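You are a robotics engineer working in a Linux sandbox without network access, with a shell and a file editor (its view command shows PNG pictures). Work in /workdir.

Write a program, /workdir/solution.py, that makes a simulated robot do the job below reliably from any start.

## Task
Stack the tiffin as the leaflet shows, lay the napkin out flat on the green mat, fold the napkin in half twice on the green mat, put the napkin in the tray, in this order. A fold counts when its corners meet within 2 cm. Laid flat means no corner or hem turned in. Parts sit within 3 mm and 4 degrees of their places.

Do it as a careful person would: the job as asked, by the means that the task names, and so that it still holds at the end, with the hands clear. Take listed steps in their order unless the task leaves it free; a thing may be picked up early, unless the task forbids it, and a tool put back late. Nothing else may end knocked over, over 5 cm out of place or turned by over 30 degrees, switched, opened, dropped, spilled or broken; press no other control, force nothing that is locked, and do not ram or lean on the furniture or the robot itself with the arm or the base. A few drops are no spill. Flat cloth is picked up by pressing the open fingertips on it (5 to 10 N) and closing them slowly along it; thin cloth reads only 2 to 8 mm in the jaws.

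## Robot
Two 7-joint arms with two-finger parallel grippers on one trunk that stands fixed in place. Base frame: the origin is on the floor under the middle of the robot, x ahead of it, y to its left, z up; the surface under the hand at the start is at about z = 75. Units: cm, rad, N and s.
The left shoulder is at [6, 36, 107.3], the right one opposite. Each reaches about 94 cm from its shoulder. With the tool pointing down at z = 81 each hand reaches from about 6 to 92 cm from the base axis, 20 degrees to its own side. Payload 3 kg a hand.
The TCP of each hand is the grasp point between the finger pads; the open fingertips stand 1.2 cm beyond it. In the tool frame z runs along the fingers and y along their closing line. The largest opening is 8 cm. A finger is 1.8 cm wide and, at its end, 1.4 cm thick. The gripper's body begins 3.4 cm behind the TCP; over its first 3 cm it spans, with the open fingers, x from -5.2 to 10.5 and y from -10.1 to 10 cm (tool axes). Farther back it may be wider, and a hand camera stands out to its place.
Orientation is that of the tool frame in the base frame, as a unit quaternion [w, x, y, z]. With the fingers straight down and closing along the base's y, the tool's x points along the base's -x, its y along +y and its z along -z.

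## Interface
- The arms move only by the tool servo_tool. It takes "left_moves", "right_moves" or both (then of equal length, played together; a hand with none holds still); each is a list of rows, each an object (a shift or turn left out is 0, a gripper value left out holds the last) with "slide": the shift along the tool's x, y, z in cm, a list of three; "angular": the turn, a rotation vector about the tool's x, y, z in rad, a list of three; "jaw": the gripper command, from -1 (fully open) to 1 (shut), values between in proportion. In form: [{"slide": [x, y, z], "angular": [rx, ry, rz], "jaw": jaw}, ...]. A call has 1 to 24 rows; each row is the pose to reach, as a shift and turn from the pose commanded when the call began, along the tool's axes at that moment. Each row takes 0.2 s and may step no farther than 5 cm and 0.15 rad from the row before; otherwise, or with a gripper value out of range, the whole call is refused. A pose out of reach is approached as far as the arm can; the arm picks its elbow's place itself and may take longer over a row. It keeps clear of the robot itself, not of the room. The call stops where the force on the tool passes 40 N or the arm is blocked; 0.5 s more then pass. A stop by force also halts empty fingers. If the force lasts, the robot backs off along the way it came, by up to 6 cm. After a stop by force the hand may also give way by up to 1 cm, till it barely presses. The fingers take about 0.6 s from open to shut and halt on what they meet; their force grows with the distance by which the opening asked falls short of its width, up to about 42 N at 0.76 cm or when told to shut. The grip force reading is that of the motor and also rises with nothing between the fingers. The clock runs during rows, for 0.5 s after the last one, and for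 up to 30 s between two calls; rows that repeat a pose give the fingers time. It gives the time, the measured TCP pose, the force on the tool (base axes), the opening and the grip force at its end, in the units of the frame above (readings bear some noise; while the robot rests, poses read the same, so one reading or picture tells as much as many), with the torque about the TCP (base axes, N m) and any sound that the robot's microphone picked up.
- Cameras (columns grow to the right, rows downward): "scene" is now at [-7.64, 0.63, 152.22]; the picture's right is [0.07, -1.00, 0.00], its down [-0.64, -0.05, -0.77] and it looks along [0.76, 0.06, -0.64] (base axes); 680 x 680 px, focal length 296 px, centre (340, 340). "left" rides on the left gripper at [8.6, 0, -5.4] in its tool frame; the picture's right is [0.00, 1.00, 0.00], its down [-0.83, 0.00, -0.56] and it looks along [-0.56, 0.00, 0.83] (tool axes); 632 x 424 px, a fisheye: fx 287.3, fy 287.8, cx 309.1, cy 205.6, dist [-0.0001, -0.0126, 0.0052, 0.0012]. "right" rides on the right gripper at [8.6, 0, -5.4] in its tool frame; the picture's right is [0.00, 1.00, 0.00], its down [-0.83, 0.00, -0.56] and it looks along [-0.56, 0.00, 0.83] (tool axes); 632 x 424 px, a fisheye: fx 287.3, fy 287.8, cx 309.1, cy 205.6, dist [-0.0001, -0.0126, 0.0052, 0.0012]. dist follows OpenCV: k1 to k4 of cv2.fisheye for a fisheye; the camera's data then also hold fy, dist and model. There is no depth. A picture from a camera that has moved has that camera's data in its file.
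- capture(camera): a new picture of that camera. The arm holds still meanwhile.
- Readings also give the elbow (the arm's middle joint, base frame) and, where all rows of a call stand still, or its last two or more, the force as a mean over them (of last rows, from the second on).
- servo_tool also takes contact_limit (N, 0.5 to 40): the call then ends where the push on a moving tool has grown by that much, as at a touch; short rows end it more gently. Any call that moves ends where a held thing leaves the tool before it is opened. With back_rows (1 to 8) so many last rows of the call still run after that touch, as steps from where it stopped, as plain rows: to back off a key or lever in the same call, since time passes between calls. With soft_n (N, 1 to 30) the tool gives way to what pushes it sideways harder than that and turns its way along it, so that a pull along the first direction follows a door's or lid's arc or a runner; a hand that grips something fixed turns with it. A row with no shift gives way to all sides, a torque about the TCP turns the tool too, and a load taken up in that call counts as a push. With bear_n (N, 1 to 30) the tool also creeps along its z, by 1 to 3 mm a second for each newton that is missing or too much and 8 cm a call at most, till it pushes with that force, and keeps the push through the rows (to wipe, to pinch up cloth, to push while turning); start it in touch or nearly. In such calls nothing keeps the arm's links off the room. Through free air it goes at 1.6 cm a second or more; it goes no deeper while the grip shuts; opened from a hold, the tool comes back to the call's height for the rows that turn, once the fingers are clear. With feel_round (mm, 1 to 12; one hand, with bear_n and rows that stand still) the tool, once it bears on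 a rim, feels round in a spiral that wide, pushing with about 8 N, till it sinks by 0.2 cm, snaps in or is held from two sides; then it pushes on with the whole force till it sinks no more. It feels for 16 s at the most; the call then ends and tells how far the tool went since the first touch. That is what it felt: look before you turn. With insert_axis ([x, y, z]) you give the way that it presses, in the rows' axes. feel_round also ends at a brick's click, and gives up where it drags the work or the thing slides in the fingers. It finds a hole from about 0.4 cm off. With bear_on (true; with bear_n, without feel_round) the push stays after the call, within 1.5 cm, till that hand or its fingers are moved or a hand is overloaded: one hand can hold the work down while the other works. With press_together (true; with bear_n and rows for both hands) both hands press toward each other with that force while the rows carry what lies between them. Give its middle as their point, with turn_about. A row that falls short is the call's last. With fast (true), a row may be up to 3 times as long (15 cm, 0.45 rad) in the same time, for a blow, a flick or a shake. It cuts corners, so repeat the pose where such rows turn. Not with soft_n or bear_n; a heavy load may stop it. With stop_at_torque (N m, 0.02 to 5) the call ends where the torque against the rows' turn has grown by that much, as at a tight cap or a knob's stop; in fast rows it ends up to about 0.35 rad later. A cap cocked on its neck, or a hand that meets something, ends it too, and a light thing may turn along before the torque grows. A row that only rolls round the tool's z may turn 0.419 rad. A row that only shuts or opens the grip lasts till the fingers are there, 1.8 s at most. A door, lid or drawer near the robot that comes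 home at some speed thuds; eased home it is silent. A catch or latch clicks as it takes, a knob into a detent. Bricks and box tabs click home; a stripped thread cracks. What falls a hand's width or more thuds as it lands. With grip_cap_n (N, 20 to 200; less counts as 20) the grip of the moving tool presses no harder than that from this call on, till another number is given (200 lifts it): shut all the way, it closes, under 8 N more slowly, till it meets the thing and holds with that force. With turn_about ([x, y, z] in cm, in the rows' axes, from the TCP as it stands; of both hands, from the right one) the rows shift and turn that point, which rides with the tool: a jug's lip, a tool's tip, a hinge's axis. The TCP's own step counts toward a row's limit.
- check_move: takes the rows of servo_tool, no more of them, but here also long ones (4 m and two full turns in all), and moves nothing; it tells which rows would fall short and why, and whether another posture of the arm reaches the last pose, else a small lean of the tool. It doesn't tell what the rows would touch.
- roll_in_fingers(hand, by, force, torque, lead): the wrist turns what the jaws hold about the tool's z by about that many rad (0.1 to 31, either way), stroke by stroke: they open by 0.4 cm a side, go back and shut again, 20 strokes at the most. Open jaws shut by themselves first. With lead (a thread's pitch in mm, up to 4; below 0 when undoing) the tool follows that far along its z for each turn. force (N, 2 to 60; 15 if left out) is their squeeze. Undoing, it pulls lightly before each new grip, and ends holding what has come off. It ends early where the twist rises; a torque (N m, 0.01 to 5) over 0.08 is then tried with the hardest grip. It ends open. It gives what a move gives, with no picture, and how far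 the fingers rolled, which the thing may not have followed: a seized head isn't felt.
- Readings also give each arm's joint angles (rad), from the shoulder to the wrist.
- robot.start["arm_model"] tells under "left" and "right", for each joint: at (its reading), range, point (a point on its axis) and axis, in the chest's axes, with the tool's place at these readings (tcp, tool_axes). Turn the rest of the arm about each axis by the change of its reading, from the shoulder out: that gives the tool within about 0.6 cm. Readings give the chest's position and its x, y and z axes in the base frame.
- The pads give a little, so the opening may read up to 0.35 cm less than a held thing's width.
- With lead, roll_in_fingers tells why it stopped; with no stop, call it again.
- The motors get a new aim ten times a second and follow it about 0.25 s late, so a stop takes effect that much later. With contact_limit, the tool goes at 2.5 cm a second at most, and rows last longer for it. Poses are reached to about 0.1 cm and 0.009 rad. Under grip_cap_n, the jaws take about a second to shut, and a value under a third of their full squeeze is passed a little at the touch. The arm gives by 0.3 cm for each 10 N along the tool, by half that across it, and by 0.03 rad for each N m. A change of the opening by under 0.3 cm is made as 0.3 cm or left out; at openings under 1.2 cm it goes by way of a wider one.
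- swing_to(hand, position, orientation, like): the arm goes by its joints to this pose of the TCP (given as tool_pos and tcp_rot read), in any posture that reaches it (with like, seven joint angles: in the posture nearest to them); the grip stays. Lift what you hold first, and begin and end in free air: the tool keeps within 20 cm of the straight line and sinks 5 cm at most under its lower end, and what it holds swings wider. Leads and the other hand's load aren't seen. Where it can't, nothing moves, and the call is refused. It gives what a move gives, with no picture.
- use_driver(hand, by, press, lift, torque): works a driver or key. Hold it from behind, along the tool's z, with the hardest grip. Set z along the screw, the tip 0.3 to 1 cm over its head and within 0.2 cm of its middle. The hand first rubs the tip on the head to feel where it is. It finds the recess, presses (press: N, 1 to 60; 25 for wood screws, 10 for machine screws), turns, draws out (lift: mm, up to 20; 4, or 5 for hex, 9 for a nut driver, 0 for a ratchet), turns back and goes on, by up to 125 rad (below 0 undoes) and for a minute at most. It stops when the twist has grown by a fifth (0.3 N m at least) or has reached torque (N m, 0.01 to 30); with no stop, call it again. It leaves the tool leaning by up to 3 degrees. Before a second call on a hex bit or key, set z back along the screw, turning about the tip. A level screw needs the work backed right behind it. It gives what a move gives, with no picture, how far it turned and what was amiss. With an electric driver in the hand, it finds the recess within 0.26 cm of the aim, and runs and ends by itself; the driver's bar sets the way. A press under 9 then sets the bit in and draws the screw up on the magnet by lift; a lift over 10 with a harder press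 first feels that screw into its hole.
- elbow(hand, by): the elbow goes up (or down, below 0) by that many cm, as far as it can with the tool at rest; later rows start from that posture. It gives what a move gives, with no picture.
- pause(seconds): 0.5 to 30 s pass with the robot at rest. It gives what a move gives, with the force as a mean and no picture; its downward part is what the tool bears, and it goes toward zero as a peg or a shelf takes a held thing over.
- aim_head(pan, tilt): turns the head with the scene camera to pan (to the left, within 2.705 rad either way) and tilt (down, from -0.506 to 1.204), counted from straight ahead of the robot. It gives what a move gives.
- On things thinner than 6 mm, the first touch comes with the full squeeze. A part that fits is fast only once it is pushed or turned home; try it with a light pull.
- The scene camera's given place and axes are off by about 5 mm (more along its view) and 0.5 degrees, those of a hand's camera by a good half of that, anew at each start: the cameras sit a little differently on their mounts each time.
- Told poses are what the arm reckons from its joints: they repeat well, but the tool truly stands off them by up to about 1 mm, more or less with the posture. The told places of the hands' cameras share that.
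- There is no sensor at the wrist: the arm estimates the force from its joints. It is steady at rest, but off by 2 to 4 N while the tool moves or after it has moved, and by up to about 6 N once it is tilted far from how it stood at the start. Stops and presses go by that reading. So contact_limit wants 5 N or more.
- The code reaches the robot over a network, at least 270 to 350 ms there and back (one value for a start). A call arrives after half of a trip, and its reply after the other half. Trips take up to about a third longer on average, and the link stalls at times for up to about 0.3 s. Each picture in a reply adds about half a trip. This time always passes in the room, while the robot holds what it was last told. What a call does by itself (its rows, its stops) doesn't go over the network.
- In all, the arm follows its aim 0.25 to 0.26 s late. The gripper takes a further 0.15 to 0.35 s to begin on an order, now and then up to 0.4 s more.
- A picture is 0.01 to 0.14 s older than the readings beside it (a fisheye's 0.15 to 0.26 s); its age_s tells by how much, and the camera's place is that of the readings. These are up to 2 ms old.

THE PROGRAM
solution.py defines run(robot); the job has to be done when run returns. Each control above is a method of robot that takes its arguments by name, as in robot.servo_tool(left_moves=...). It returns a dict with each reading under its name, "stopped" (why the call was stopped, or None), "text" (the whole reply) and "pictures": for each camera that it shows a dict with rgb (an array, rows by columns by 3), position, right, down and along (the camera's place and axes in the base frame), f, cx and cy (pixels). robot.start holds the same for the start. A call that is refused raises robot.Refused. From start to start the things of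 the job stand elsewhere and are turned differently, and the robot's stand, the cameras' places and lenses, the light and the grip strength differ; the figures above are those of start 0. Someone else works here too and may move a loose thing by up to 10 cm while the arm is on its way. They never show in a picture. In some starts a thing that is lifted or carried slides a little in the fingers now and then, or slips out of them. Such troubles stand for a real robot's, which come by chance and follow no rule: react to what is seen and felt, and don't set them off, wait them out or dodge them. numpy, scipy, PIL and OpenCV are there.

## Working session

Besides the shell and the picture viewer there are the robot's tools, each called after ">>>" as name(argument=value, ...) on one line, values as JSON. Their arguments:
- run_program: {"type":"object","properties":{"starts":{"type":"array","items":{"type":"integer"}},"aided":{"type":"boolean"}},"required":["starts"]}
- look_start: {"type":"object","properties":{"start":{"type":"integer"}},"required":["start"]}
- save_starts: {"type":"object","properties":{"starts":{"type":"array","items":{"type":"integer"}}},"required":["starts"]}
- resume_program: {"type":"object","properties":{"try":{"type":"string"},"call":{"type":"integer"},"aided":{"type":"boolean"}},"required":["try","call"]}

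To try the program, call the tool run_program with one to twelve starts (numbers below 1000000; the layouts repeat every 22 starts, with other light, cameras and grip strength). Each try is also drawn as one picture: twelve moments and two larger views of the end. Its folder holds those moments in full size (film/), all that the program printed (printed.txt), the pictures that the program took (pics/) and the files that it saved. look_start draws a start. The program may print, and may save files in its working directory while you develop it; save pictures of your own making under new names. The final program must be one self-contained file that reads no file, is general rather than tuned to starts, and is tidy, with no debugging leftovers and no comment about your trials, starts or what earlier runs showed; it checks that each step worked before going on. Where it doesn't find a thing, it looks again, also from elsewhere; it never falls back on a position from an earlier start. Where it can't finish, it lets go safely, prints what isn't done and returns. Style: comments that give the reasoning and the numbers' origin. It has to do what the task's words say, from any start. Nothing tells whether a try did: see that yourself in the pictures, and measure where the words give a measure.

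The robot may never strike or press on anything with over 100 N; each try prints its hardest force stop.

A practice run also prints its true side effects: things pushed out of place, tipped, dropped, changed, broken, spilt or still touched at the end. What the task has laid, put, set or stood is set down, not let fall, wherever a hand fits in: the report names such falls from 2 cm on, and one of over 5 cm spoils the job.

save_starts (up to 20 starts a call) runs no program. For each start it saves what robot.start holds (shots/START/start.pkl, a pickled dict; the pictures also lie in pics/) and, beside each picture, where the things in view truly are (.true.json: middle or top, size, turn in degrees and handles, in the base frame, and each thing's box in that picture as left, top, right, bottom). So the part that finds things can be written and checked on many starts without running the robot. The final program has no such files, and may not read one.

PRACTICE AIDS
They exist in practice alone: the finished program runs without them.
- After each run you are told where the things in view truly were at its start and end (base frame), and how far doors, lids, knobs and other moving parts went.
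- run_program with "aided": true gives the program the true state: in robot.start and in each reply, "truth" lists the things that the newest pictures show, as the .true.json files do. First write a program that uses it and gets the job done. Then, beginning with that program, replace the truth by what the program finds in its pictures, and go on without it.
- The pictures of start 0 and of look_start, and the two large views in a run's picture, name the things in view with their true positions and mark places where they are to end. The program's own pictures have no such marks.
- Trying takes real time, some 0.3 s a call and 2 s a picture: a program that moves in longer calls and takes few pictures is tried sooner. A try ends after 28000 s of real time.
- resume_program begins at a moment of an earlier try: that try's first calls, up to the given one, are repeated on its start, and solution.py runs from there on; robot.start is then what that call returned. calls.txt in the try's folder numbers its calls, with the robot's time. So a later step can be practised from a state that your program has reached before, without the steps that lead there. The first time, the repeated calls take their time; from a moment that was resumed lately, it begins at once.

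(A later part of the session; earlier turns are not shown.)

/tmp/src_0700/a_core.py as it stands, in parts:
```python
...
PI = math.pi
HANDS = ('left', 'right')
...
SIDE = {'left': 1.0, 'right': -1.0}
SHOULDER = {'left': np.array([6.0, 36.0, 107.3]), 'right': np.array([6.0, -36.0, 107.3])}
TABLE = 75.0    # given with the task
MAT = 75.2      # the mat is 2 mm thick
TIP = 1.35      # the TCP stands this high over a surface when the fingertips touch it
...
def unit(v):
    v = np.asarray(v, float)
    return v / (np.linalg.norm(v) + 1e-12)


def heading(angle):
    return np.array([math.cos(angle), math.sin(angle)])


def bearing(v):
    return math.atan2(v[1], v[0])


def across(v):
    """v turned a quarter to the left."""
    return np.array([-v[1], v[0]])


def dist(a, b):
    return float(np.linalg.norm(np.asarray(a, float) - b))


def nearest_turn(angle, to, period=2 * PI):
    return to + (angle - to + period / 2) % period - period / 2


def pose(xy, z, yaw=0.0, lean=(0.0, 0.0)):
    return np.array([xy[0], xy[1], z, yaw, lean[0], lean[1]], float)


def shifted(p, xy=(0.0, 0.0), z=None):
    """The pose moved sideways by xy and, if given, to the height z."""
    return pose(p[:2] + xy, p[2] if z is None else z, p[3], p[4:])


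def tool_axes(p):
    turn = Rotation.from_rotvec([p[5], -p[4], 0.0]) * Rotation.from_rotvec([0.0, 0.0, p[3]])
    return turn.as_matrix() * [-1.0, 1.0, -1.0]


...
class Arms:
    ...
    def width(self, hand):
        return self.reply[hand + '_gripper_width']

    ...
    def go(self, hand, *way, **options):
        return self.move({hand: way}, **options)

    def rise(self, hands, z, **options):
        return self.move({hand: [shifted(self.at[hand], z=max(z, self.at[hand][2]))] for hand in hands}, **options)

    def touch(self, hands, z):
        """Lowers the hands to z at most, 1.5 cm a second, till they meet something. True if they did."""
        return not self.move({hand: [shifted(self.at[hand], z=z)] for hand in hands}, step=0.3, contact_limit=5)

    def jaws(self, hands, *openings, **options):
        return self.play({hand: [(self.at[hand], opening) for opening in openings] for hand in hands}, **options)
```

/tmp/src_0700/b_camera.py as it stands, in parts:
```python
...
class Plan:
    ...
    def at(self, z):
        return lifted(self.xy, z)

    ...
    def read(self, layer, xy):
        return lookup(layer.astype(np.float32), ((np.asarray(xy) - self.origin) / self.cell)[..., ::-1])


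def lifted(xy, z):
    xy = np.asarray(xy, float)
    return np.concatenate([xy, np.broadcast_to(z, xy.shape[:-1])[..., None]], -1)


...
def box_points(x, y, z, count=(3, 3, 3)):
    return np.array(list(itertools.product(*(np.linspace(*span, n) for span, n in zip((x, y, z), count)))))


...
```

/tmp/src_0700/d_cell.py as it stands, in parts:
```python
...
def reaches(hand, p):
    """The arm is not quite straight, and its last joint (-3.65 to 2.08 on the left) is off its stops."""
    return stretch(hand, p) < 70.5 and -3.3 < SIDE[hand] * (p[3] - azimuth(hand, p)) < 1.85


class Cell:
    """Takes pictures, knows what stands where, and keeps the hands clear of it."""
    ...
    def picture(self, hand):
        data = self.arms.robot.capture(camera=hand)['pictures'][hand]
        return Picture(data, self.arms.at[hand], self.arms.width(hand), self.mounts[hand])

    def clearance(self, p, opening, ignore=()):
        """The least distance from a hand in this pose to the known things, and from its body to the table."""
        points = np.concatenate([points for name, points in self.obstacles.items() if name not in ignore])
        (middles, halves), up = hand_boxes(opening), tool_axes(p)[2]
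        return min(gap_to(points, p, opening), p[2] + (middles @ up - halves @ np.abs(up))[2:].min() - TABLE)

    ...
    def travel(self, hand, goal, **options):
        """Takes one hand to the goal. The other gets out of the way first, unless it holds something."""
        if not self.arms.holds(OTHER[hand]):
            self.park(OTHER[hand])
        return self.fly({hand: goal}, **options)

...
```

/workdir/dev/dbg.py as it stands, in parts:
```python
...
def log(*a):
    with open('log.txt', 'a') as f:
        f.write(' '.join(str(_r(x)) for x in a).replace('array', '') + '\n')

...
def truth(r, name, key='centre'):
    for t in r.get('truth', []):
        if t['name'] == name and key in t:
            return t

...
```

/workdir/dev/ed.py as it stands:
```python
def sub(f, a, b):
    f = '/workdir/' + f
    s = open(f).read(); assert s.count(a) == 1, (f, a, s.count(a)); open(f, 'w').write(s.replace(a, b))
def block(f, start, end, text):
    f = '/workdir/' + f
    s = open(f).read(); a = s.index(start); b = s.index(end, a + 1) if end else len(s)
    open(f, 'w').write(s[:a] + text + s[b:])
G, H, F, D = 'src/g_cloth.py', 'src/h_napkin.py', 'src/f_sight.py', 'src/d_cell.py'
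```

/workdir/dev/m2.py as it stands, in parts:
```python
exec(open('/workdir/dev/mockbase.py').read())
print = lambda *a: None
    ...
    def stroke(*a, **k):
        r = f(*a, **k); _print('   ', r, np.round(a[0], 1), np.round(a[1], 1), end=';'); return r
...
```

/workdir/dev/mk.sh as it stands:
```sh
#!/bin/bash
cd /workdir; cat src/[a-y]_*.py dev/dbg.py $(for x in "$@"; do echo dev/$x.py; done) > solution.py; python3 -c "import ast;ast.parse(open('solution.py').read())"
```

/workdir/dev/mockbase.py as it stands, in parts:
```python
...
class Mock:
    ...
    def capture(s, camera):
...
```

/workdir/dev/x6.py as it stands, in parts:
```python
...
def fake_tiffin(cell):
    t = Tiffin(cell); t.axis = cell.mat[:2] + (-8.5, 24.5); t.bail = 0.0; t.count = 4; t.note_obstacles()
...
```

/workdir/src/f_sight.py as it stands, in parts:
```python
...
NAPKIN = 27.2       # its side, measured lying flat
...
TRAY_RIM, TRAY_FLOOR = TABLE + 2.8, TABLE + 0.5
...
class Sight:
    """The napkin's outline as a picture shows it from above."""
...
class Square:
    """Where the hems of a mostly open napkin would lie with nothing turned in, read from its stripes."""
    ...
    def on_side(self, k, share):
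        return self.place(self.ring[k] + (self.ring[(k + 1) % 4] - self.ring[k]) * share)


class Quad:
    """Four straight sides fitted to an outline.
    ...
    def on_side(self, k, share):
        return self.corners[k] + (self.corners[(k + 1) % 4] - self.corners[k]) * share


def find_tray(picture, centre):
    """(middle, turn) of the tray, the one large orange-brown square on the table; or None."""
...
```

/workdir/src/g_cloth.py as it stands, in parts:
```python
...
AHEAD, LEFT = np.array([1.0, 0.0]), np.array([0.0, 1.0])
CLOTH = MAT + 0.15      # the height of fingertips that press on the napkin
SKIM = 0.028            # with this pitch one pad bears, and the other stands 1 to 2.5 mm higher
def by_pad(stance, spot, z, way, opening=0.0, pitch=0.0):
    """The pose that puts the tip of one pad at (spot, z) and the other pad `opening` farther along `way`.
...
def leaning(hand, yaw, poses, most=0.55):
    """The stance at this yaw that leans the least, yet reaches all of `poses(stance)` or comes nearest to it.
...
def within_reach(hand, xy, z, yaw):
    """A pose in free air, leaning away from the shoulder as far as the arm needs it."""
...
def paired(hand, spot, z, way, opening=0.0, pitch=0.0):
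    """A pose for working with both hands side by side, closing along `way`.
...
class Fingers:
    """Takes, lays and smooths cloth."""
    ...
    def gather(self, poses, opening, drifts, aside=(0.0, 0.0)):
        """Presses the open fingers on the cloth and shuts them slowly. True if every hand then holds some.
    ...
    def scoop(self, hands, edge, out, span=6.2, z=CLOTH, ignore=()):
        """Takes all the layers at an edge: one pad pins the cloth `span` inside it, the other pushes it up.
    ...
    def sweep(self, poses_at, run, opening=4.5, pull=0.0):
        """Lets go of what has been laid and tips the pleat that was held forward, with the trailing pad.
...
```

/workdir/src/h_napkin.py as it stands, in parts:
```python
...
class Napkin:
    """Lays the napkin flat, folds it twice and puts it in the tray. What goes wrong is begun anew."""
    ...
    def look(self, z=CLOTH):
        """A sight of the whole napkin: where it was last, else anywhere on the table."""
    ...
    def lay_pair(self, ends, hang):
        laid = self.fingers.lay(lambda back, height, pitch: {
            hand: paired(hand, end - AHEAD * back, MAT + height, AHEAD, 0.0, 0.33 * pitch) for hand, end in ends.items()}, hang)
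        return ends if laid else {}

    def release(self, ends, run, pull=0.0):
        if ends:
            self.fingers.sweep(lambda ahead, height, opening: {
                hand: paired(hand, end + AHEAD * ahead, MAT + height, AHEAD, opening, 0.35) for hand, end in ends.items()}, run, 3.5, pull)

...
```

```bash
cd /workdir; ls -d runs/062*; cat runs/062*/log.txt
```

```text
runs/062_start72
cwd /workdir/runs/062_start72 13054
CRASH Traceback (most recent call last):
  File "solution.py", line 1647, in run
    main(robot)
    ~~~~^^^^^^^
  File "solution.py", line 1688, in main
    log(r['time_s'], int(r['pictures']['right']['rgb'].astype(np.int64).sum()), r['right_tool_pos'])
        ~^^^^^^^^^^
KeyError: 'time_s'
```

```bash
cd /workdir; awk '$2>255 && $2<282' runs/061_start72/calls.txt; grep "^mat" runs/061_start72/log.txt; cat dev/x5.py | head -40
```

```text
91 255.7 s servo_tool
92 260.0 s servo_tool
93 264.9 s servo_tool
94 269.3 s servo_tool
95 269.7 s capture
96 276.6 s servo_tool
97 279.1 s servo_tool
98 281.2 s servo_tool
mat [66.45 12.49  0.   32.36 34.86] mounts [[(0.0416), (0.0123), (-0.41), (0.0035), (-0.0022), (-0.0076)], [(-0.0393), (0.1448), (-0.0278), (-0.0027), (0.0026), (-0.007)]]
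def main(robot):
    a = Arms(robot)
    Y = PI / 2
    c = nap(a, 'right', 'flat')
    a.move({'left': [pose((64, 20), 100, Y)], 'right': [pose((64, -11), 100, Y)]})
    L, R = (c[0, :2] + c[1, :2]) / 2, (c[2, :2] + c[3, :2]) / 2
    u = unit(L - R); f = -across(u)
    L = L - u * 2.3; R = R + u * 2.3
    pinch(a, {'left': (L, Y), 'right': (R, Y)}, span=6.0, hover=92)
    nap(a, 'right', 'pinched')
    a.rise(HANDS, 89, step=1.5)
    nap(a, 'right', 'up')
    E = {'left': np.array([75.5, L[1]]), 'right': np.array([75.5, R[1]])}
    F = np.array([1.0, 0])
    a.move({h: [by_tip(E[h] - F * d, z, F, 0, p, Y) for d, z, p in ((15, 88, 0), (13, 85.5, 0), (7.5, 80.5, 0.15), (2.5, 77.6, 0.3), (0, 76.6, 0.35))] for h in HANDS}, step=1.5)
    nap(a, 'right', 'laid')
    sweep(a, E, F, 75.6, 2.5)
    c = overhead(a, 'half')
    # fold 2 at the spine
    h = 'right'
    mid = np.array([76.3, c[:, 1].mean()])
    a.go(h, pose(mid, 90, 0, (0.1, 0)))
    pinch(a, {h: (mid, 0)}, span=7.5, hover=86)
    nap(a, h, 'pinched')
    a.go(h, shifted(a.at[h], (-2, 0), 82), step=1.5); nap(a, h, 'up')
    a.go(h, shifted(a.at[h], (-2, 0), 92), step=1.5); nap(a, h, 'up')
    a.go('left', pose((62, 26), 100, -1.5, (0, -0.3))); nap(a, 'left', 'side')
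    f = unit((0.5, -1.0)); p = a.at[h].copy()
    a.go(h, *[pose(p[:2] + f * d, z, 0) for d, z in ((-6, 92), (-3, 88), (4, 81), (9, 77.8))], step=1.5)
    nap(a, h, 'laid')
    a.jaws([h], 2, 4, 5, 5)
    a.rise([h], 90)
    overhead(a, 'quarter')
```

```bash
cd /workdir; cat > dev/x10.py <<'EOF'
def peek(self, tag):
    log('   @', tag)
    self.cell.picture(min(HANDS, key=lambda h: self.arms.at[h][2] + 0.1 * abs(self.arms.at[h][1])))
Fingers.peek = peek
def true_corners(n):
    h = min(HANDS, key=lambda h: n.arms.at[h][2] + 0.1 * abs(n.arms.at[h][1]))
    return np.array(truth(n.arms.robot.capture(camera=h), 'napkin')['own_corners'])
def restore(robot, mat, mounts):
    cell = Cell(robot)
    cell.mat = np.array(mat); cell.mounts = dict(zip(HANDS, np.array(mounts)))
    leaflet = box_points((0, 0), (-23, 23), (0, 27), count=(1, 24, 14))
    leaflet[:, 0] = cell.mat[3] / 2 + 0.4 + 0.6 * leaflet[:, 2]
    cell.obstacles['leaflet'] = leaflet + lifted(cell.mat[:2], TABLE)
    fake_tiffin(cell)
    n = Napkin(cell); n.place = cell.mat[:2].copy()
    return cell, n
S72 = [66.45, 12.49, 0., 32.36, 34.86], [[0.0416, 0.0123, -0.41, 0.0035, -0.0022, -0.0076], [-0.0393, 0.1448, -0.0278, -0.0027, 0.0026, -0.007]]
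def dab(f, spot, way, opening, z, slant=(0, 0)):
    def poses(stance): return [by_pad(stance, spot - way * opening / 2, z, way, opening)]
    hand, stance = f.stance(HANDS, way, poses, opening)
    p, a = poses(stance)[0], f.arms
    over = shifted(p, -np.array(slant), p[2] + 4.5)
    if dist(a.at[hand][:2], p[:2]) < 18 and abs(a.at[hand][3] - p[3]) < 0.1 and a.at[hand][2] < 85: a.go(hand, shifted(a.at[hand], z=over[2]), over, opening=opening)
    else: f.cell.travel(hand, over, opening=opening)
    a.go(hand, shifted(p, -np.array(slant), p[2] + 2.0), shifted(p, z=p[2] + 0.5), step=0.8)
    a.touch([hand], p[2] - 1.0)
    a.jaws([hand], None, None, None, bear_n=8)
    a.rise([hand], over[2], step=1.5)
    f.peek('dab')
def fold1(n, flat, pinch, run):
    f = n.fingers
    spots = {'left': flat.on_side(3, 0.5), 'right': flat.on_side(1, 0.5)}
    line = unit(spots['left'] - spots['right'])
    way, span = -across(line), dist(*spots.values()) - 4.6
    poses = {hand: paired(hand, spot - line * SIDE[hand] * 2.3 - way * pinch / 2, CLOTH, way, pinch) for hand, spot in spots.items()}
    log('gather', f.gather(poses, pinch, {hand: np.zeros(2) for hand in HANDS}), [n.arms.width(h) for h in HANDS]); f.peek('pinched')
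    ends = {hand: np.array([n.mat[0] + 9.0, n.lane + SIDE[hand] * span / 2]) for hand in HANDS}
    n.place = np.array([n.mat[0] + 4.5, n.lane])
    log('lay', bool(n.lay_pair(ends, NAPKIN / 2 - pinch / 2))); f.peek('laid')
    n.release(ends, run); f.peek('released')
    return ends
def quad(n, z):
    q = Quad(n.look(z).border); log('quad', q.corners.ravel(), q.lengths, q.gaps, q.excess)
    return q
def fold2(n, strip, inset, span, short, run):
    f, arms = n.fingers, n.arms
    def lane(inset): return strip.on_side(3, 1 - inset / strip.lengths[3]), strip.on_side(1, inset / strip.lengths[1])
    start, end = lane(inset)
    way = unit(end - start)
    source, target = start + way * span, end - way * (span + short)
    def poses(stance): return [by_pad(stance, source, CLOTH, -way, span + 0.9), by_pad(stance, target + way * run, MAT + 1.8, way, 4.5, 0.35)]
    hand, stance = f.stance(HANDS, way, poses, span + 0.9)
    log('gather', f.gather({hand: poses(stance)[0]}, span + 0.9, {hand: way}), arms.width(hand)); f.peek('scooped')
    path = [by_pad(stance, source + (target - source) * share, MAT + height, way, 0.0, 0.33 * pitch)
            for share, height, pitch in ((0.03, 2, 0), (0.25, 7, 0.2), (0.65, 7, 0.8), (0.92, 3.5, 1), (1, 2, 1))]
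    arms.go(hand, *path, step=1.5); f.peek('turned')
    f.sweep(lambda ahead, height, opening: {hand: by_pad(stance, target + way * ahead, MAT + 0.4 + height, way, opening, 0.35)}, run); f.peek('swept')
    n.place = lane(6.8)[1] - way * 7.0
    return lane, way
def spread_of(c): return np.linalg.norm(c[:, None] - c, axis=-1).max()
def to_tray(n, quarter):
    f, arms = n.fingers, n.arms
    n.find_tray()
    middle, turn = n.tray
    edge, out = quarter.on_side(3, 0.5), quarter.out[3]
    hands = sorted(HANDS, key=lambda hand: max(dist(SHOULDER[hand][:2], xy) for xy in (edge, middle)))
    hand = f.scoop(hands[:1], edge, out, 4.5, CLOTH + 0.4); f.peek('scooped')
    way = heading(nearest_turn(turn, bearing(out), PI / 2))
    here = arms.at[hand]; yaw = nearest_turn(bearing(way) + PI / 2, here[3], PI)
    up = within_reach(hand, here[:2] - out * 5, TABLE + 18.5, here[3])
    arms.go(hand, within_reach(hand, here[:2], TABLE + 8, here[3]), up, step=1.5); f.peek('hanging')
    arms.go(hand, pose(middle - way * 13.5, TABLE + 18.5, yaw), step=2.0); f.peek('carried')
    stance = pose((0, 0), 0, yaw)
    arms.go(hand, *[by_pad(stance, middle + way * d, TABLE + h, way, 0, p) for d, h, p in ((-13.5, 12.5, 0), (-8, 10.5, 0.1), (-3, 6, 0.2), (0, 4, 0.2))], step=1.2); f.peek('on rim')
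    end = middle + way * 3.0
    arms.go(hand, by_pad(stance, middle + way * 5.0, TRAY_FLOOR + 2.5, way, 0.0, 0.2), by_pad(stance, end + way, TRAY_FLOOR + 1.2, way, 0.0, 0.2), step=1.0); f.peek('down')
    arms.jaws([hand], 1.5, 2.5, 2.5, 2.5); arms.rise([hand], TABLE + 9, step=1.5); f.peek('let go')
    n.place = middle
    quad(n, TRAY_FLOOR + 0.8)
EOF
cat > dev/x11.py <<'EOF'
def main(robot):
    cell, n = restore(robot, *S72); f = n.fingers
    flat = Square(Sight(cell.picture('left'), n.place))
    ends = fold1(n, flat, 4.8, 1.0)
    strip = quad(n, CLOTH + 0.3)
    for y in (6.8, -6.8):
        dab(f, np.array([ends['left'][0] + 1.5, n.lane + y]), LEFT, 5.4, CLOTH + 0.1, AHEAD * 1.2)
    strip = quad(n, CLOTH + 0.3)
    lane, way = fold2(n, strip, 6.8, 6.2, 0.5, 4.0)
    for inset in (2.3, 10.0):
        f.stroke(lane(inset)[1] - way * 8.3, way, 0.0, 8.0, SKIM, CLOTH + 0.4); f.peek('stroked')
    quarter = quad(n, CLOTH + 0.6)
    dab(f, quarter.on_side(3, 0.5) + way * 1.3, AHEAD, 7.0, CLOTH + 0.4, way * 0.6)
    dab(f, quarter.on_side(1, 0.35) - way * 1.4, AHEAD, 5.0, CLOTH + 0.4)
    quarter = quad(n, CLOTH + 0.6)
    to_tray(n, quarter)
EOF
cat > dev/r.sh <<'EOF'
#!/bin/bash
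# compact log of a resume
sed 's/ sides \[.*\] max/ max/; s/  */ /g' /workdir/runs/$1*/log.txt | awk '/^ @/{t=$0; next} {print $0 t; t=""}' | cut -c1-200
EOF
chmod +x dev/r.sh; dev/mk.sh x6 x10 x11
```

```text
(no output)
```

>>> resume_program(try="061_start72", call=94, aided=true)

```text
start 72: the program ran to its end; ended at 511 s after 104 calls; force stops 1, the hardest at 40 N; side effects: none; picture: runs/063_start72/film.png
truly, at the start (base frame, cm): rice tin middle [54.4, 50.8, 77.3], turned -113.0 degrees; dal tin middle [72.5, 37.0, 77.3], turned -90.0 degrees; stew tin middle [68.7, 54.4, 77.3], turned -95.0 degrees; tiffin lid middle [86.0, 46.8, 76.7], turned -118.0 degrees; napkin middle [84.3, -23.9, 76.7], its own corners [[83.0, -14.0, 75.3], [88.5, -20.8, 75.1], [91.6, -30.3, 75.1], [76.8, -23.1, 75.1]], 26% lying open; green mat top [66.5, 12.5, 75.2], turned 90.0 degrees; tray top [58.6, -17.7, 75.5], turned -87.0 degrees; tiffin carrier middle [58.7, 37.0, 82.0], turned -90.0 degrees; tray middle [58.6, -17.7, 76.4], turned -87.0 degrees; spice scoop middle [59.0, 68.0, 75.5], turned -20.0 degrees
truly, at the end (base frame, cm): rice tin middle [54.4, 50.8, 77.3], turned -113.0 degrees; dal tin middle [72.5, 37.0, 77.3], turned -90.0 degrees; stew tin middle [68.7, 54.4, 77.3], turned -95.0 degrees; tiffin lid middle [86.0, 46.8, 76.7], turned -118.0 degrees; napkin middle [60.4, -16.1, 76.6], its own corners [[56.6, -18.1, 75.6], [59.9, -20.4, 75.5], [55.2, -24.5, 75.6], [59.0, -17.3, 75.5]], 23% lying open; green mat top [66.5, 12.5, 75.2], turned 90.0 degrees; tray top [58.6, -17.7, 75.5], turned -87.0 degrees; tray middle [58.6, -17.7, 76.4], turned -87.0 degrees; spice scoop middle [59.0, 68.0, 75.5], turned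 -20.0 degrees; salt cup middle [58.0, 76.5, 77.0], turned -90.0 degrees
```

```bash
cd /workdir; dev/r.sh 063
```

```text
 pic1 l t269 52.7,-2.8,0.6 50.8,24.5,0.1 78.3,26.0,0.1 77.8,-1.0,1.4 open 0.97 top 1.4 max 38.5
 !! 286.6 ['stopped in row 6 (right hand): the held thing left the tool; the commanded pose is now the measured one']
 . gather True (0.19 0.19)
gather True (0.19 0.19)
 pic2 r t291 53.7,-2.6,0.9 52.7,25.0,0.1 76.8,25.9,0.1 76.4,-1.2,1.4 open 0.89 top 1.5 max 36.7 @ pinched
 . lay True (0.19 0.19)
lay True
 pic3 r t299 64.1,-3.2,0.9 64.7,24.1,0.3 65.4,24.4,0.3 65.3,-3.1,0.1 open 0.44 top 2.6 max 27.6 @ laid
 pic4 r t308 64.7,-3.1,1.0 65.4,24.2,0.4 66.0,24.6,0.3 65.9,-3.0,0.1 open 0.48 top 1.5 max 27.7 @ released
 pic5 l t319 64.7,-3.1,1.0 65.4,24.2,0.4 66.0,24.6,0.3 65.9,-3.0,0.1 open 0.48 top 1.5 max 27.7
quad [65.3 24.31 64.54 -3.15 77.76 -2.96 78.34 23.93] [27.47 13.22 26.89 13.05] [0.43 0.21 0.2 0.16] 0.55
 pic6 l t331 64.8,-2.8,1.1 65.6,24.3,0.4 66.1,24.6,0.4 65.9,-3.0,0.1 open 0.49 top 1.5 max 27.6 @ dab
 pic7 l t342 65.4,-2.9,1.5 65.6,24.2,0.4 66.1,24.6,0.4 65.9,-3.0,0.1 open 0.5 top 1.5 max 27.6 @ dab
 pic8 l t346 65.4,-2.9,1.5 65.6,24.2,0.4 66.1,24.6,0.4 65.9,-3.0,0.1 open 0.5 top 1.5 max 27.6
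quad [65.35 24.34 65.34 -3.16 78.47 -2.73 78.48 23.87] [27.5 13.14 26.59 13.14] [0.48 0.15 0.25 0.18] 0.49
 . gather True (0.42 3.46)
gather True 0.42
 pic9 l t361 65.3,-2.6,1.3 68.6,22.5,0.6 69.2,22.4,0.1 66.0,-3.0,0.1 open 0.43 top 2.8 max 25.6 @ scooped
 pic10 l t366 65.4,-2.7,1.4 68.1,7.6,0.7 69.5,7.4,0.6 66.0,-3.0,0.1 open 0.24 top 4.3 max 11.0 @ turned
 pic11 l t375 65.5,-2.7,1.6 66.3,0.6,3.9 67.7,1.7,4.2 66.0,-3.0,0.1 open 0.23 top 4.2 max 6.5 @ swept
 pic12 l t391 65.3,-3.1,0.3 65.1,-3.5,0.5 65.9,-3.9,0.5 65.6,-3.1,0.1 open 0.26 top 1.5 max 1.0 @ stroked
 pic13 l t406 65.3,-3.1,0.4 65.5,-3.8,0.4 65.9,-4.0,0.4 65.6,-3.1,0.1 open 0.25 top 1.5 max 1.1 @ stroked
 pic14 r t418 65.3,-3.1,0.4 65.5,-3.8,0.4 65.9,-4.0,0.4 65.6,-3.1,0.1 open 0.25 top 1.5 max 1.1
quad [65.14 8.96 65.14 -3.81 78.08 -3.4 77.78 9.26] [12.77 12.95 12.66 12.65] [0.19 0.45 0.08 0.07] 0.35
 pic15 r t432 65.3,-3.1,0.3 65.5,-3.8,0.4 65.7,-3.8,0.5 65.6,-3.1,0.1 open 0.26 top 1.4 max 0.8 @ dab
 pic16 r t442 65.3,-3.1,0.4 65.5,-3.8,0.4 65.7,-3.8,0.5 65.6,-3.1,0.1 open 0.26 top 1.4 max 0.8 @ dab
 pic17 r t448 65.3,-3.1,0.4 65.5,-3.8,0.4 65.7,-3.8,0.5 65.6,-3.1,0.1 open 0.26 top 1.4 max 0.8
quad [65.18 9.15 65.18 -3.61 78.15 -3.61 77.84 9.42] [12.75 12.97 13.02 12.66] [0.13 0.35 0.33 0.15] 0.34
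 pic18 r t451 65.3,-3.1,0.4 65.5,-3.8,0.4 65.7,-3.8,0.5 65.6,-3.1,0.1 open 0.26 top 1.4 max 0.8
 . gather True (0.22 7.97)
 pic19 l t472 65.4,-3.7,0.4 65.7,-4.6,0.3 66.0,-4.3,0.4 65.5,-3.0,0.1 open 0.21 top 3.7 max 1.6 @ scooped
 pic20 l t477 67.2,0.0,4.4 69.6,-1.1,4.4 67.5,-1.8,6.7 68.2,1.4,3.9 open 0.1 top 19.4 max 4.3 @ hanging
 !! 480.9 ['left hand out of reach, approached as far as the arm can: row 12 (row 12: the arm is stretched; short by 1.7 cm and 0.0 rad)']
 pic21 l t480 58.8,-20.2,4.6 61.4,-21.2,4.6 59.1,-21.9,6.9 60.1,-18.8,4.0 open 0.09 top 19.6 max 4.4 @ carried
 !! 483.0 ['left hand out of reach, approached as far as the arm can: row 1 (row 1: the arm is stretched; short by 0.9 cm and 0.0 rad)']
 pic22 l t484 58.5,-19.2,3.2 61.2,-20.1,3.1 58.9,-20.8,5.5 59.8,-17.8,2.6 open 0.1 top 18.2 max 4.3 @ on rim
 pic23 l t489 56.7,-17.2,0.3 59.7,-19.7,0.3 54.7,-23.4,0.4 59.0,-16.8,0.3 open 0.22 top 5.1 max 7.9 @ down
 pic24 l t498 56.6,-18.1,0.4 59.9,-20.4,0.3 55.2,-24.5,0.4 59.0,-17.3,0.3 open 0.23 top 4.9 max 8.1 @ let go
 pic25 r t509 56.6,-18.1,0.4 59.9,-20.4,0.3 55.2,-24.5,0.4 59.0,-17.3,0.3 open 0.23 top 4.9 max 8.1
quad [ 51.94 -13.03 54.52 -24.56 68.01 -20.09 63.6 -9.13] [11.81 14.21 11.81 12.29] [1.91 0.71 0.56 1.1 ] 1.11
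```

```bash
cd /workdir; cat >> dev/x10.py <<'EOF'
def tow(n, quarter, span, pitch, R=7.5):
    f, arms = n.fingers, n.arms
    n.find_tray()
    middle, turn = n.tray
    edge, out = quarter.on_side(3, 0.5), quarter.out[3]
    way = heading(nearest_turn(turn, bearing(middle - edge - across(out) * 2 * R), PI / 2))
    spot, course, entry = edge - out * span, bearing(out), middle - way * 14.0
    spots = [spot + out * 1.5]
    while dist(spots[-1], entry) > 1.5 and len(spots) < 50:
        course += min((bearing(entry - spots[-1]) - course + 1.0) % (2 * PI) - 1.0, 1.5 / R)
        spots.append(spots[-1] + heading(course) * 1.5)
    spots += [middle + way * d for d in np.arange(-12.5, 2.6, 1.5)]
    def plan(hand, stance):
        tail, yaw, path = spot - out * 5.5, stance[3], []
        for xy in spots:
            tail = xy - unit(xy - tail) * 5.5
            yaw = nearest_turn(bearing(xy - tail) + PI / 2, yaw, PI)
            path.append(within_reach(hand, xy, TRAY_RIM + 1.2 + TIP, yaw))
        return path
    def poses(stance): return [by_pad(stance, spot, CLOTH + 0.4, out, span + 0.9, -pitch)]
    plans = []
    for hand, k in itertools.product(HANDS, (-1, 0, 1)):
        stance = leaning(hand, nearest_turn(bearing(out) + PI / 2, 0, PI) + k * PI, poses)
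        path = poses(stance) + plan(hand, stance)
        if all(reaches(hand, p) and n.cell.clearance(p, 1.0, ('tray',)) > 0.3 for p in path):
            plans.append((max(np.linalg.norm(p[4:]) for p in path), hand, path))
    log('plans', [(p[0], p[1], p[2][0]) for p in plans])
    _, hand, path = min(plans, key=lambda p: p[0])
    f.gather({hand: path[0]}, span + 0.9, {hand: -out}); f.peek('scooped')
    for k in range(1, len(path), 9):
        arms.go(hand, *path[k:k + 9], step=1.6); f.peek('towed %s' % arms.at[hand][:4].round(1))
    stance = pose((0, 0), 0, nearest_turn(bearing(way) + PI / 2, path[-1][3], PI))
    arms.go(hand, by_pad(stance, middle + way * 4.5, TRAY_FLOOR + 1.8, way), by_pad(stance, middle + way * 4.0, TRAY_FLOOR + 0.7, way), step=1.0); f.peek('down')
    arms.jaws([hand], 1.5, 2.5, 2.5, 2.5); arms.rise([hand], TABLE + 8, step=1.5); f.peek('let go')
    n.place = middle
    quad(n, TRAY_FLOOR + 0.8)
    return hand, stance, way
EOF
cat > dev/x11.py <<'EOF'
_bp = by_pad
def main(robot):
    cell, n = restore(robot, *S72); f = n.fingers
    flat = Square(Sight(cell.picture('left'), n.place))
    ends = fold1(n, flat, 5.2, 1.0)
    for y in (-6.8, 6.8):
        dab(f, np.array([ends['left'][0] + 1.5, n.lane + y]), LEFT, 5.4, CLOTH + 0.1, AHEAD * 0.8)
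    strip = quad(n, CLOTH + 0.3)
    lane, way = fold2(n, strip, 6.8, 6.2, 0.5, 4.0, 0.025)
    for inset in (2.3, 10.0):
        f.stroke(lane(inset)[1] - way * 8.3, way, 0.0, 8.0, SKIM, CLOTH + 0.4); f.peek('stroked')
    dab(f, lane(6.8)[1] - way * 11.7, AHEAD, 7.0, CLOTH + 0.4, way * 0.3)
    quarter = quad(n, CLOTH + 0.6)
    hand, stance, way = tow(n, quarter, 5.0, 0.06)
    dab(f, n.tray[0] + way * 4.3, across(way), 3.0, TRAY_FLOOR + 0.6)
    quad(n, TRAY_FLOOR + 0.8)
EOF
python3 - <<'EOF'
import sys; sys.path.insert(0,'/workdir/dev')
from ed import *
sub('dev/x10.py', "def fold2(n, strip, inset, span, short, run):", "def fold2(n, strip, inset, span, short, run, pitch=0.0):")
sub('dev/x10.py', "[by_pad(stance, source, CLOTH, -way, span + 0.9), by_pad", "[by_pad(stance, source, CLOTH, -way, span + 0.9, pitch), by_pad")
EOF
python3 - <<'EOF'
exec(open('/workdir/dev/off.py').read())
# which pad is lower for a given pitch?
st = pose((0,0),0,0)
for pitch in (0.06,-0.06):
    p = by_pad(st, np.array([0.,0.]), 75.0, LEFT, 6.0, pitch); A = tool_axes(p)
    print(pitch, [ (p[:3] + A @ [0, s*3.0, 1.2]).round(2) for s in (-1,1)])
EOF
```

```text
0.06 [array([ 0.,  0., 75.]), array([ 0.  ,  5.99, 75.36])]
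-0.06 [array([ 0.,  0., 75.]), array([ 0.  ,  5.99, 74.64])]
```

```bash
cd /workdir && ls && ls dev src && wc -l src/*.py dev/x10.py dev/x11.py && cat dev/x10.py && cat dev/x11.py
```

```text
dev
pics
runs
shots
solution.py
src
start0
v
dev:
aid.py
base.py
brief.py
cal039.pkl
cam.py
crop.py
dbg.py
e1.py
e2.py
e3.py
e4.py
e5.py
e6.py
e7.py
e8.py
e9.py
ed.py
ids.py
last.sh
last2.py
m2.py
mk.sh
mock.py
mockbase.py
mont.py
off.py
ov.py
prim.py
r.sh
seq.py
short.sh
t1.py
t10.py
t11.py
t12.py
t13.py
t14.py
t15.py
t16.py
t17.py
t2.py
t3.py
t4.py
t5.py
t6.py
t7.py
t8.py
t9.py
tif.py
x1.py
x10.py
x11.py
x2.py
x3.py
x4.py
x5.py
x6.py
x7.py
x8.py
x9.py
y1.py
y2.py
z.py

src:
a_core.py
b_camera.py
c_find.py
d_cell.py
e_tiffin.py
f_sight.py
g_cloth.py
h_napkin.py
  159 src/a_core.py
  225 src/b_camera.py
   69 src/c_find.py
  118 src/d_cell.py
  241 src/e_tiffin.py
  194 src/f_sight.py
  253 src/g_cloth.py
  375 src/h_napkin.py
  116 dev/x10.py
   16 dev/x11.py
 1766 total
def peek(self, tag):
    log('   @', tag)
    self.cell.picture(min(HANDS, key=lambda h: self.arms.at[h][2] + 0.1 * abs(self.arms.at[h][1])))
Fingers.peek = peek
def true_corners(n):
    h = min(HANDS, key=lambda h: n.arms.at[h][2] + 0.1 * abs(n.arms.at[h][1]))
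    return np.array(truth(n.arms.robot.capture(camera=h), 'napkin')['own_corners'])
def restore(robot, mat, mounts):
    cell = Cell(robot)
    cell.mat = np.array(mat); cell.mounts = dict(zip(HANDS, np.array(mounts)))
    leaflet = box_points((0, 0), (-23, 23), (0, 27), count=(1, 24, 14))
    leaflet[:, 0] = cell.mat[3] / 2 + 0.4 + 0.6 * leaflet[:, 2]
    cell.obstacles['leaflet'] = leaflet + lifted(cell.mat[:2], TABLE)
    fake_tiffin(cell)
    n = Napkin(cell); n.place = cell.mat[:2].copy()
    return cell, n
S72 = [66.45, 12.49, 0., 32.36, 34.86], [[0.0416, 0.0123, -0.41, 0.0035, -0.0022, -0.0076], [-0.0393, 0.1448, -0.0278, -0.0027, 0.0026, -0.007]]
def dab(f, spot, way, opening, z, slant=(0, 0)):
    def poses(stance): return [by_pad(stance, spot - way * opening / 2, z, way, opening)]
    hand, stance = f.stance(HANDS, way, poses, opening)
    p, a = poses(stance)[0], f.arms
    over = shifted(p, -np.array(slant), p[2] + 4.5)
    if dist(a.at[hand][:2], p[:2]) < 18 and abs(a.at[hand][3] - p[3]) < 0.1 and a.at[hand][2] < 85: a.go(hand, shifted(a.at[hand], z=over[2]), over, opening=opening)
    else: f.cell.travel(hand, over, opening=opening)
    a.go(hand, shifted(p, -np.array(slant), p[2] + 2.0), shifted(p, z=p[2] + 0.5), step=0.8)
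    a.touch([hand], p[2] - 1.0)
    a.jaws([hand], None, None, None, bear_n=8)
    a.rise([hand], over[2], step=1.5)
    f.peek('dab')
def fold1(n, flat, pinch, run):
    f = n.fingers
    spots = {'left': flat.on_side(3, 0.5), 'right': flat.on_side(1, 0.5)}
    line = unit(spots['left'] - spots['right'])
    way, span = -across(line), dist(*spots.values()) - 4.6
    poses = {hand: paired(hand, spot - line * SIDE[hand] * 2.3 - way * pinch / 2, CLOTH, way, pinch) for hand, spot in spots.items()}
    log('gather', f.gather(poses, pinch, {hand: np.zeros(2) for hand in HANDS}), [n.arms.width(h) for h in HANDS]); f.peek('pinched')
    ends = {hand: np.array([n.mat[0] + 9.0, n.lane + SIDE[hand] * span / 2]) for hand in HANDS}
    n.place = np.array([n.mat[0] + 4.5, n.lane])
    log('lay', bool(n.lay_pair(ends, NAPKIN / 2 - pinch / 2))); f.peek('laid')
    n.release(ends, run); f.peek('released')
    return ends
def quad(n, z):
    q = Quad(n.look(z).border); log('quad', q.corners.ravel(), q.lengths, q.gaps, q.excess)
    return q
def fold2(n, strip, inset, span, short, run, pitch=0.0):
    f, arms = n.fingers, n.arms
    def lane(inset): return strip.on_side(3, 1 - inset / strip.lengths[3]), strip.on_side(1, inset / strip.lengths[1])
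    start, end = lane(inset)
    way = unit(end - start)
    source, target = start + way * span, end - way * (span + short)
    def poses(stance): return [by_pad(stance, source, CLOTH, -way, span + 0.9, pitch), by_pad(stance, target + way * run, MAT + 1.8, way, 4.5, 0.35)]
    hand, stance = f.stance(HANDS, way, poses, span + 0.9)
    log('gather', f.gather({hand: poses(stance)[0]}, span + 0.9, {hand: way}), arms.width(hand)); f.peek('scooped')
    path = [by_pad(stance, source + (target - source) * share, MAT + height, way, 0.0, 0.33 * pitch)
            for share, height, pitch in ((0.03, 2, 0), (0.25, 7, 0.2), (0.65, 7, 0.8), (0.92, 3.5, 1), (1, 2, 1))]
    arms.go(hand, *path, step=1.5); f.peek('turned')
    f.sweep(lambda ahead, height, opening: {hand: by_pad(stance, target + way * ahead, MAT + 0.4 + height, way, opening, 0.35)}, run); f.peek('swept')
    n.place = lane(6.8)[1] - way * 7.0
    return lane, way
def spread_of(c): return np.linalg.norm(c[:, None] - c, axis=-1).max()
def to_tray(n, quarter):
    f, arms = n.fingers, n.arms
    n.find_tray()
    middle, turn = n.tray
    edge, out = quarter.on_side(3, 0.5), quarter.out[3]
    hands = sorted(HANDS, key=lambda hand: max(dist(SHOULDER[hand][:2], xy) for xy in (edge, middle)))
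    hand = f.scoop(hands[:1], edge, out, 4.5, CLOTH + 0.4); f.peek('scooped')
    way = heading(nearest_turn(turn, bearing(out), PI / 2))
    here = arms.at[hand]; yaw = nearest_turn(bearing(way) + PI / 2, here[3], PI)
    up = within_reach(hand, here[:2] - out * 5, TABLE + 18.5, here[3])
    arms.go(hand, within_reach(hand, here[:2], TABLE + 8, here[3]), up, step=1.5); f.peek('hanging')
    arms.go(hand, pose(middle - way * 13.5, TABLE + 18.5, yaw), step=2.0); f.peek('carried')
    stance = pose((0, 0), 0, yaw)
    arms.go(hand, *[by_pad(stance, middle + way * d, TABLE + h, way, 0, p) for d, h, p in ((-13.5, 12.5, 0), (-8, 10.5, 0.1), (-3, 6, 0.2), (0, 4, 0.2))], step=1.2); f.peek('on rim')
    end = middle + way * 3.0
    arms.go(hand, by_pad(stance, middle + way * 5.0, TRAY_FLOOR + 2.5, way, 0.0, 0.2), by_pad(stance, end + way, TRAY_FLOOR + 1.2, way, 0.0, 0.2), step=1.0); f.peek('down')
    arms.jaws([hand], 1.5, 2.5, 2.5, 2.5); arms.rise([hand], TABLE + 9, step=1.5); f.peek('let go')
    n.place = middle
    quad(n, TRAY_FLOOR + 0.8)
def tow(n, quarter, span, pitch, R=7.5):
    f, arms = n.fingers, n.arms
    n.find_tray()
    middle, turn = n.tray
    edge, out = quarter.on_side(3, 0.5), quarter.out[3]
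    way = heading(nearest_turn(turn, bearing(middle - edge - across(out) * 2 * R), PI / 2))
    spot, course, entry = edge - out * span, bearing(out), middle - way * 14.0
    spots = [spot + out * 1.5]
    while dist(spots[-1], entry) > 1.5 and len(spots) < 50:
        course += min((bearing(entry - spots[-1]) - course + 1.0) % (2 * PI) - 1.0, 1.5 / R)
        spots.append(spots[-1] + heading(course) * 1.5)
    spots += [middle + way * d for d in np.arange(-12.5, 2.6, 1.5)]
    def plan(hand, stance):
        tail, yaw, path = spot - out * 5.5, stance[3], []
        for xy in spots:
            tail = xy - unit(xy - tail) * 5.5
            yaw = nearest_turn(bearing(xy - tail) + PI / 2, yaw, PI)
            path.append(within_reach(hand, xy, TRAY_RIM + 1.2 + TIP, yaw))
        return path
    def poses(stance): return [by_pad(stance, spot, CLOTH + 0.4, out, span + 0.9, -pitch)]
    plans = []
    for hand, k in itertools.product(HANDS, (-1, 0, 1)):
        stance = leaning(hand, nearest_turn(bearing(out) + PI / 2, 0, PI) + k * PI, poses)
        path = poses(stance) + plan(hand, stance)
        if all(reaches(hand, p) and n.cell.clearance(p, 1.0, ('tray',)) > 0.3 for p in path):
            plans.append((max(np.linalg.norm(p[4:]) for p in path), hand, path))
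    log('plans', [(p[0], p[1], p[2][0]) for p in plans])
    _, hand, path = min(plans, key=lambda p: p[0])
    f.gather({hand: path[0]}, span + 0.9, {hand: -out}); f.peek('scooped')
    for k in range(1, len(path), 9):
        arms.go(hand, *path[k:k + 9], step=1.6); f.peek('towed %s' % arms.at[hand][:4].round(1))
    stance = pose((0, 0), 0, nearest_turn(bearing(way) + PI / 2, path[-1][3], PI))
    arms.go(hand, by_pad(stance, middle + way * 4.5, TRAY_FLOOR + 1.8, way), by_pad(stance, middle + way * 4.0, TRAY_FLOOR + 0.7, way), step=1.0); f.peek('down')
    arms.jaws([hand], 1.5, 2.5, 2.5, 2.5); arms.rise([hand], TABLE + 8, step=1.5); f.peek('let go')
    n.place = middle
    quad(n, TRAY_FLOOR + 0.8)
    return hand, stance, way
_bp = by_pad
def main(robot):
    cell, n = restore(robot, *S72); f = n.fingers
    flat = Square(Sight(cell.picture('left'), n.place))
    ends = fold1(n, flat, 5.2, 1.0)
    for y in (-6.8, 6.8):
        dab(f, np.array([ends['left'][0] + 1.5, n.lane + y]), LEFT, 5.4, CLOTH + 0.1, AHEAD * 0.8)
    strip = quad(n, CLOTH + 0.3)
    lane, way = fold2(n, strip, 6.8, 6.2, 0.5, 4.0, 0.025)
    for inset in (2.3, 10.0):
        f.stroke(lane(inset)[1] - way * 8.3, way, 0.0, 8.0, SKIM, CLOTH + 0.4); f.peek('stroked')
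    dab(f, lane(6.8)[1] - way * 11.7, AHEAD, 7.0, CLOTH + 0.4, way * 0.3)
    quarter = quad(n, CLOTH + 0.6)
    hand, stance, way = tow(n, quarter, 5.0, 0.06)
    dab(f, n.tray[0] + way * 4.3, across(way), 3.0, TRAY_FLOOR + 0.6)
    quad(n, TRAY_FLOOR + 0.8)
```

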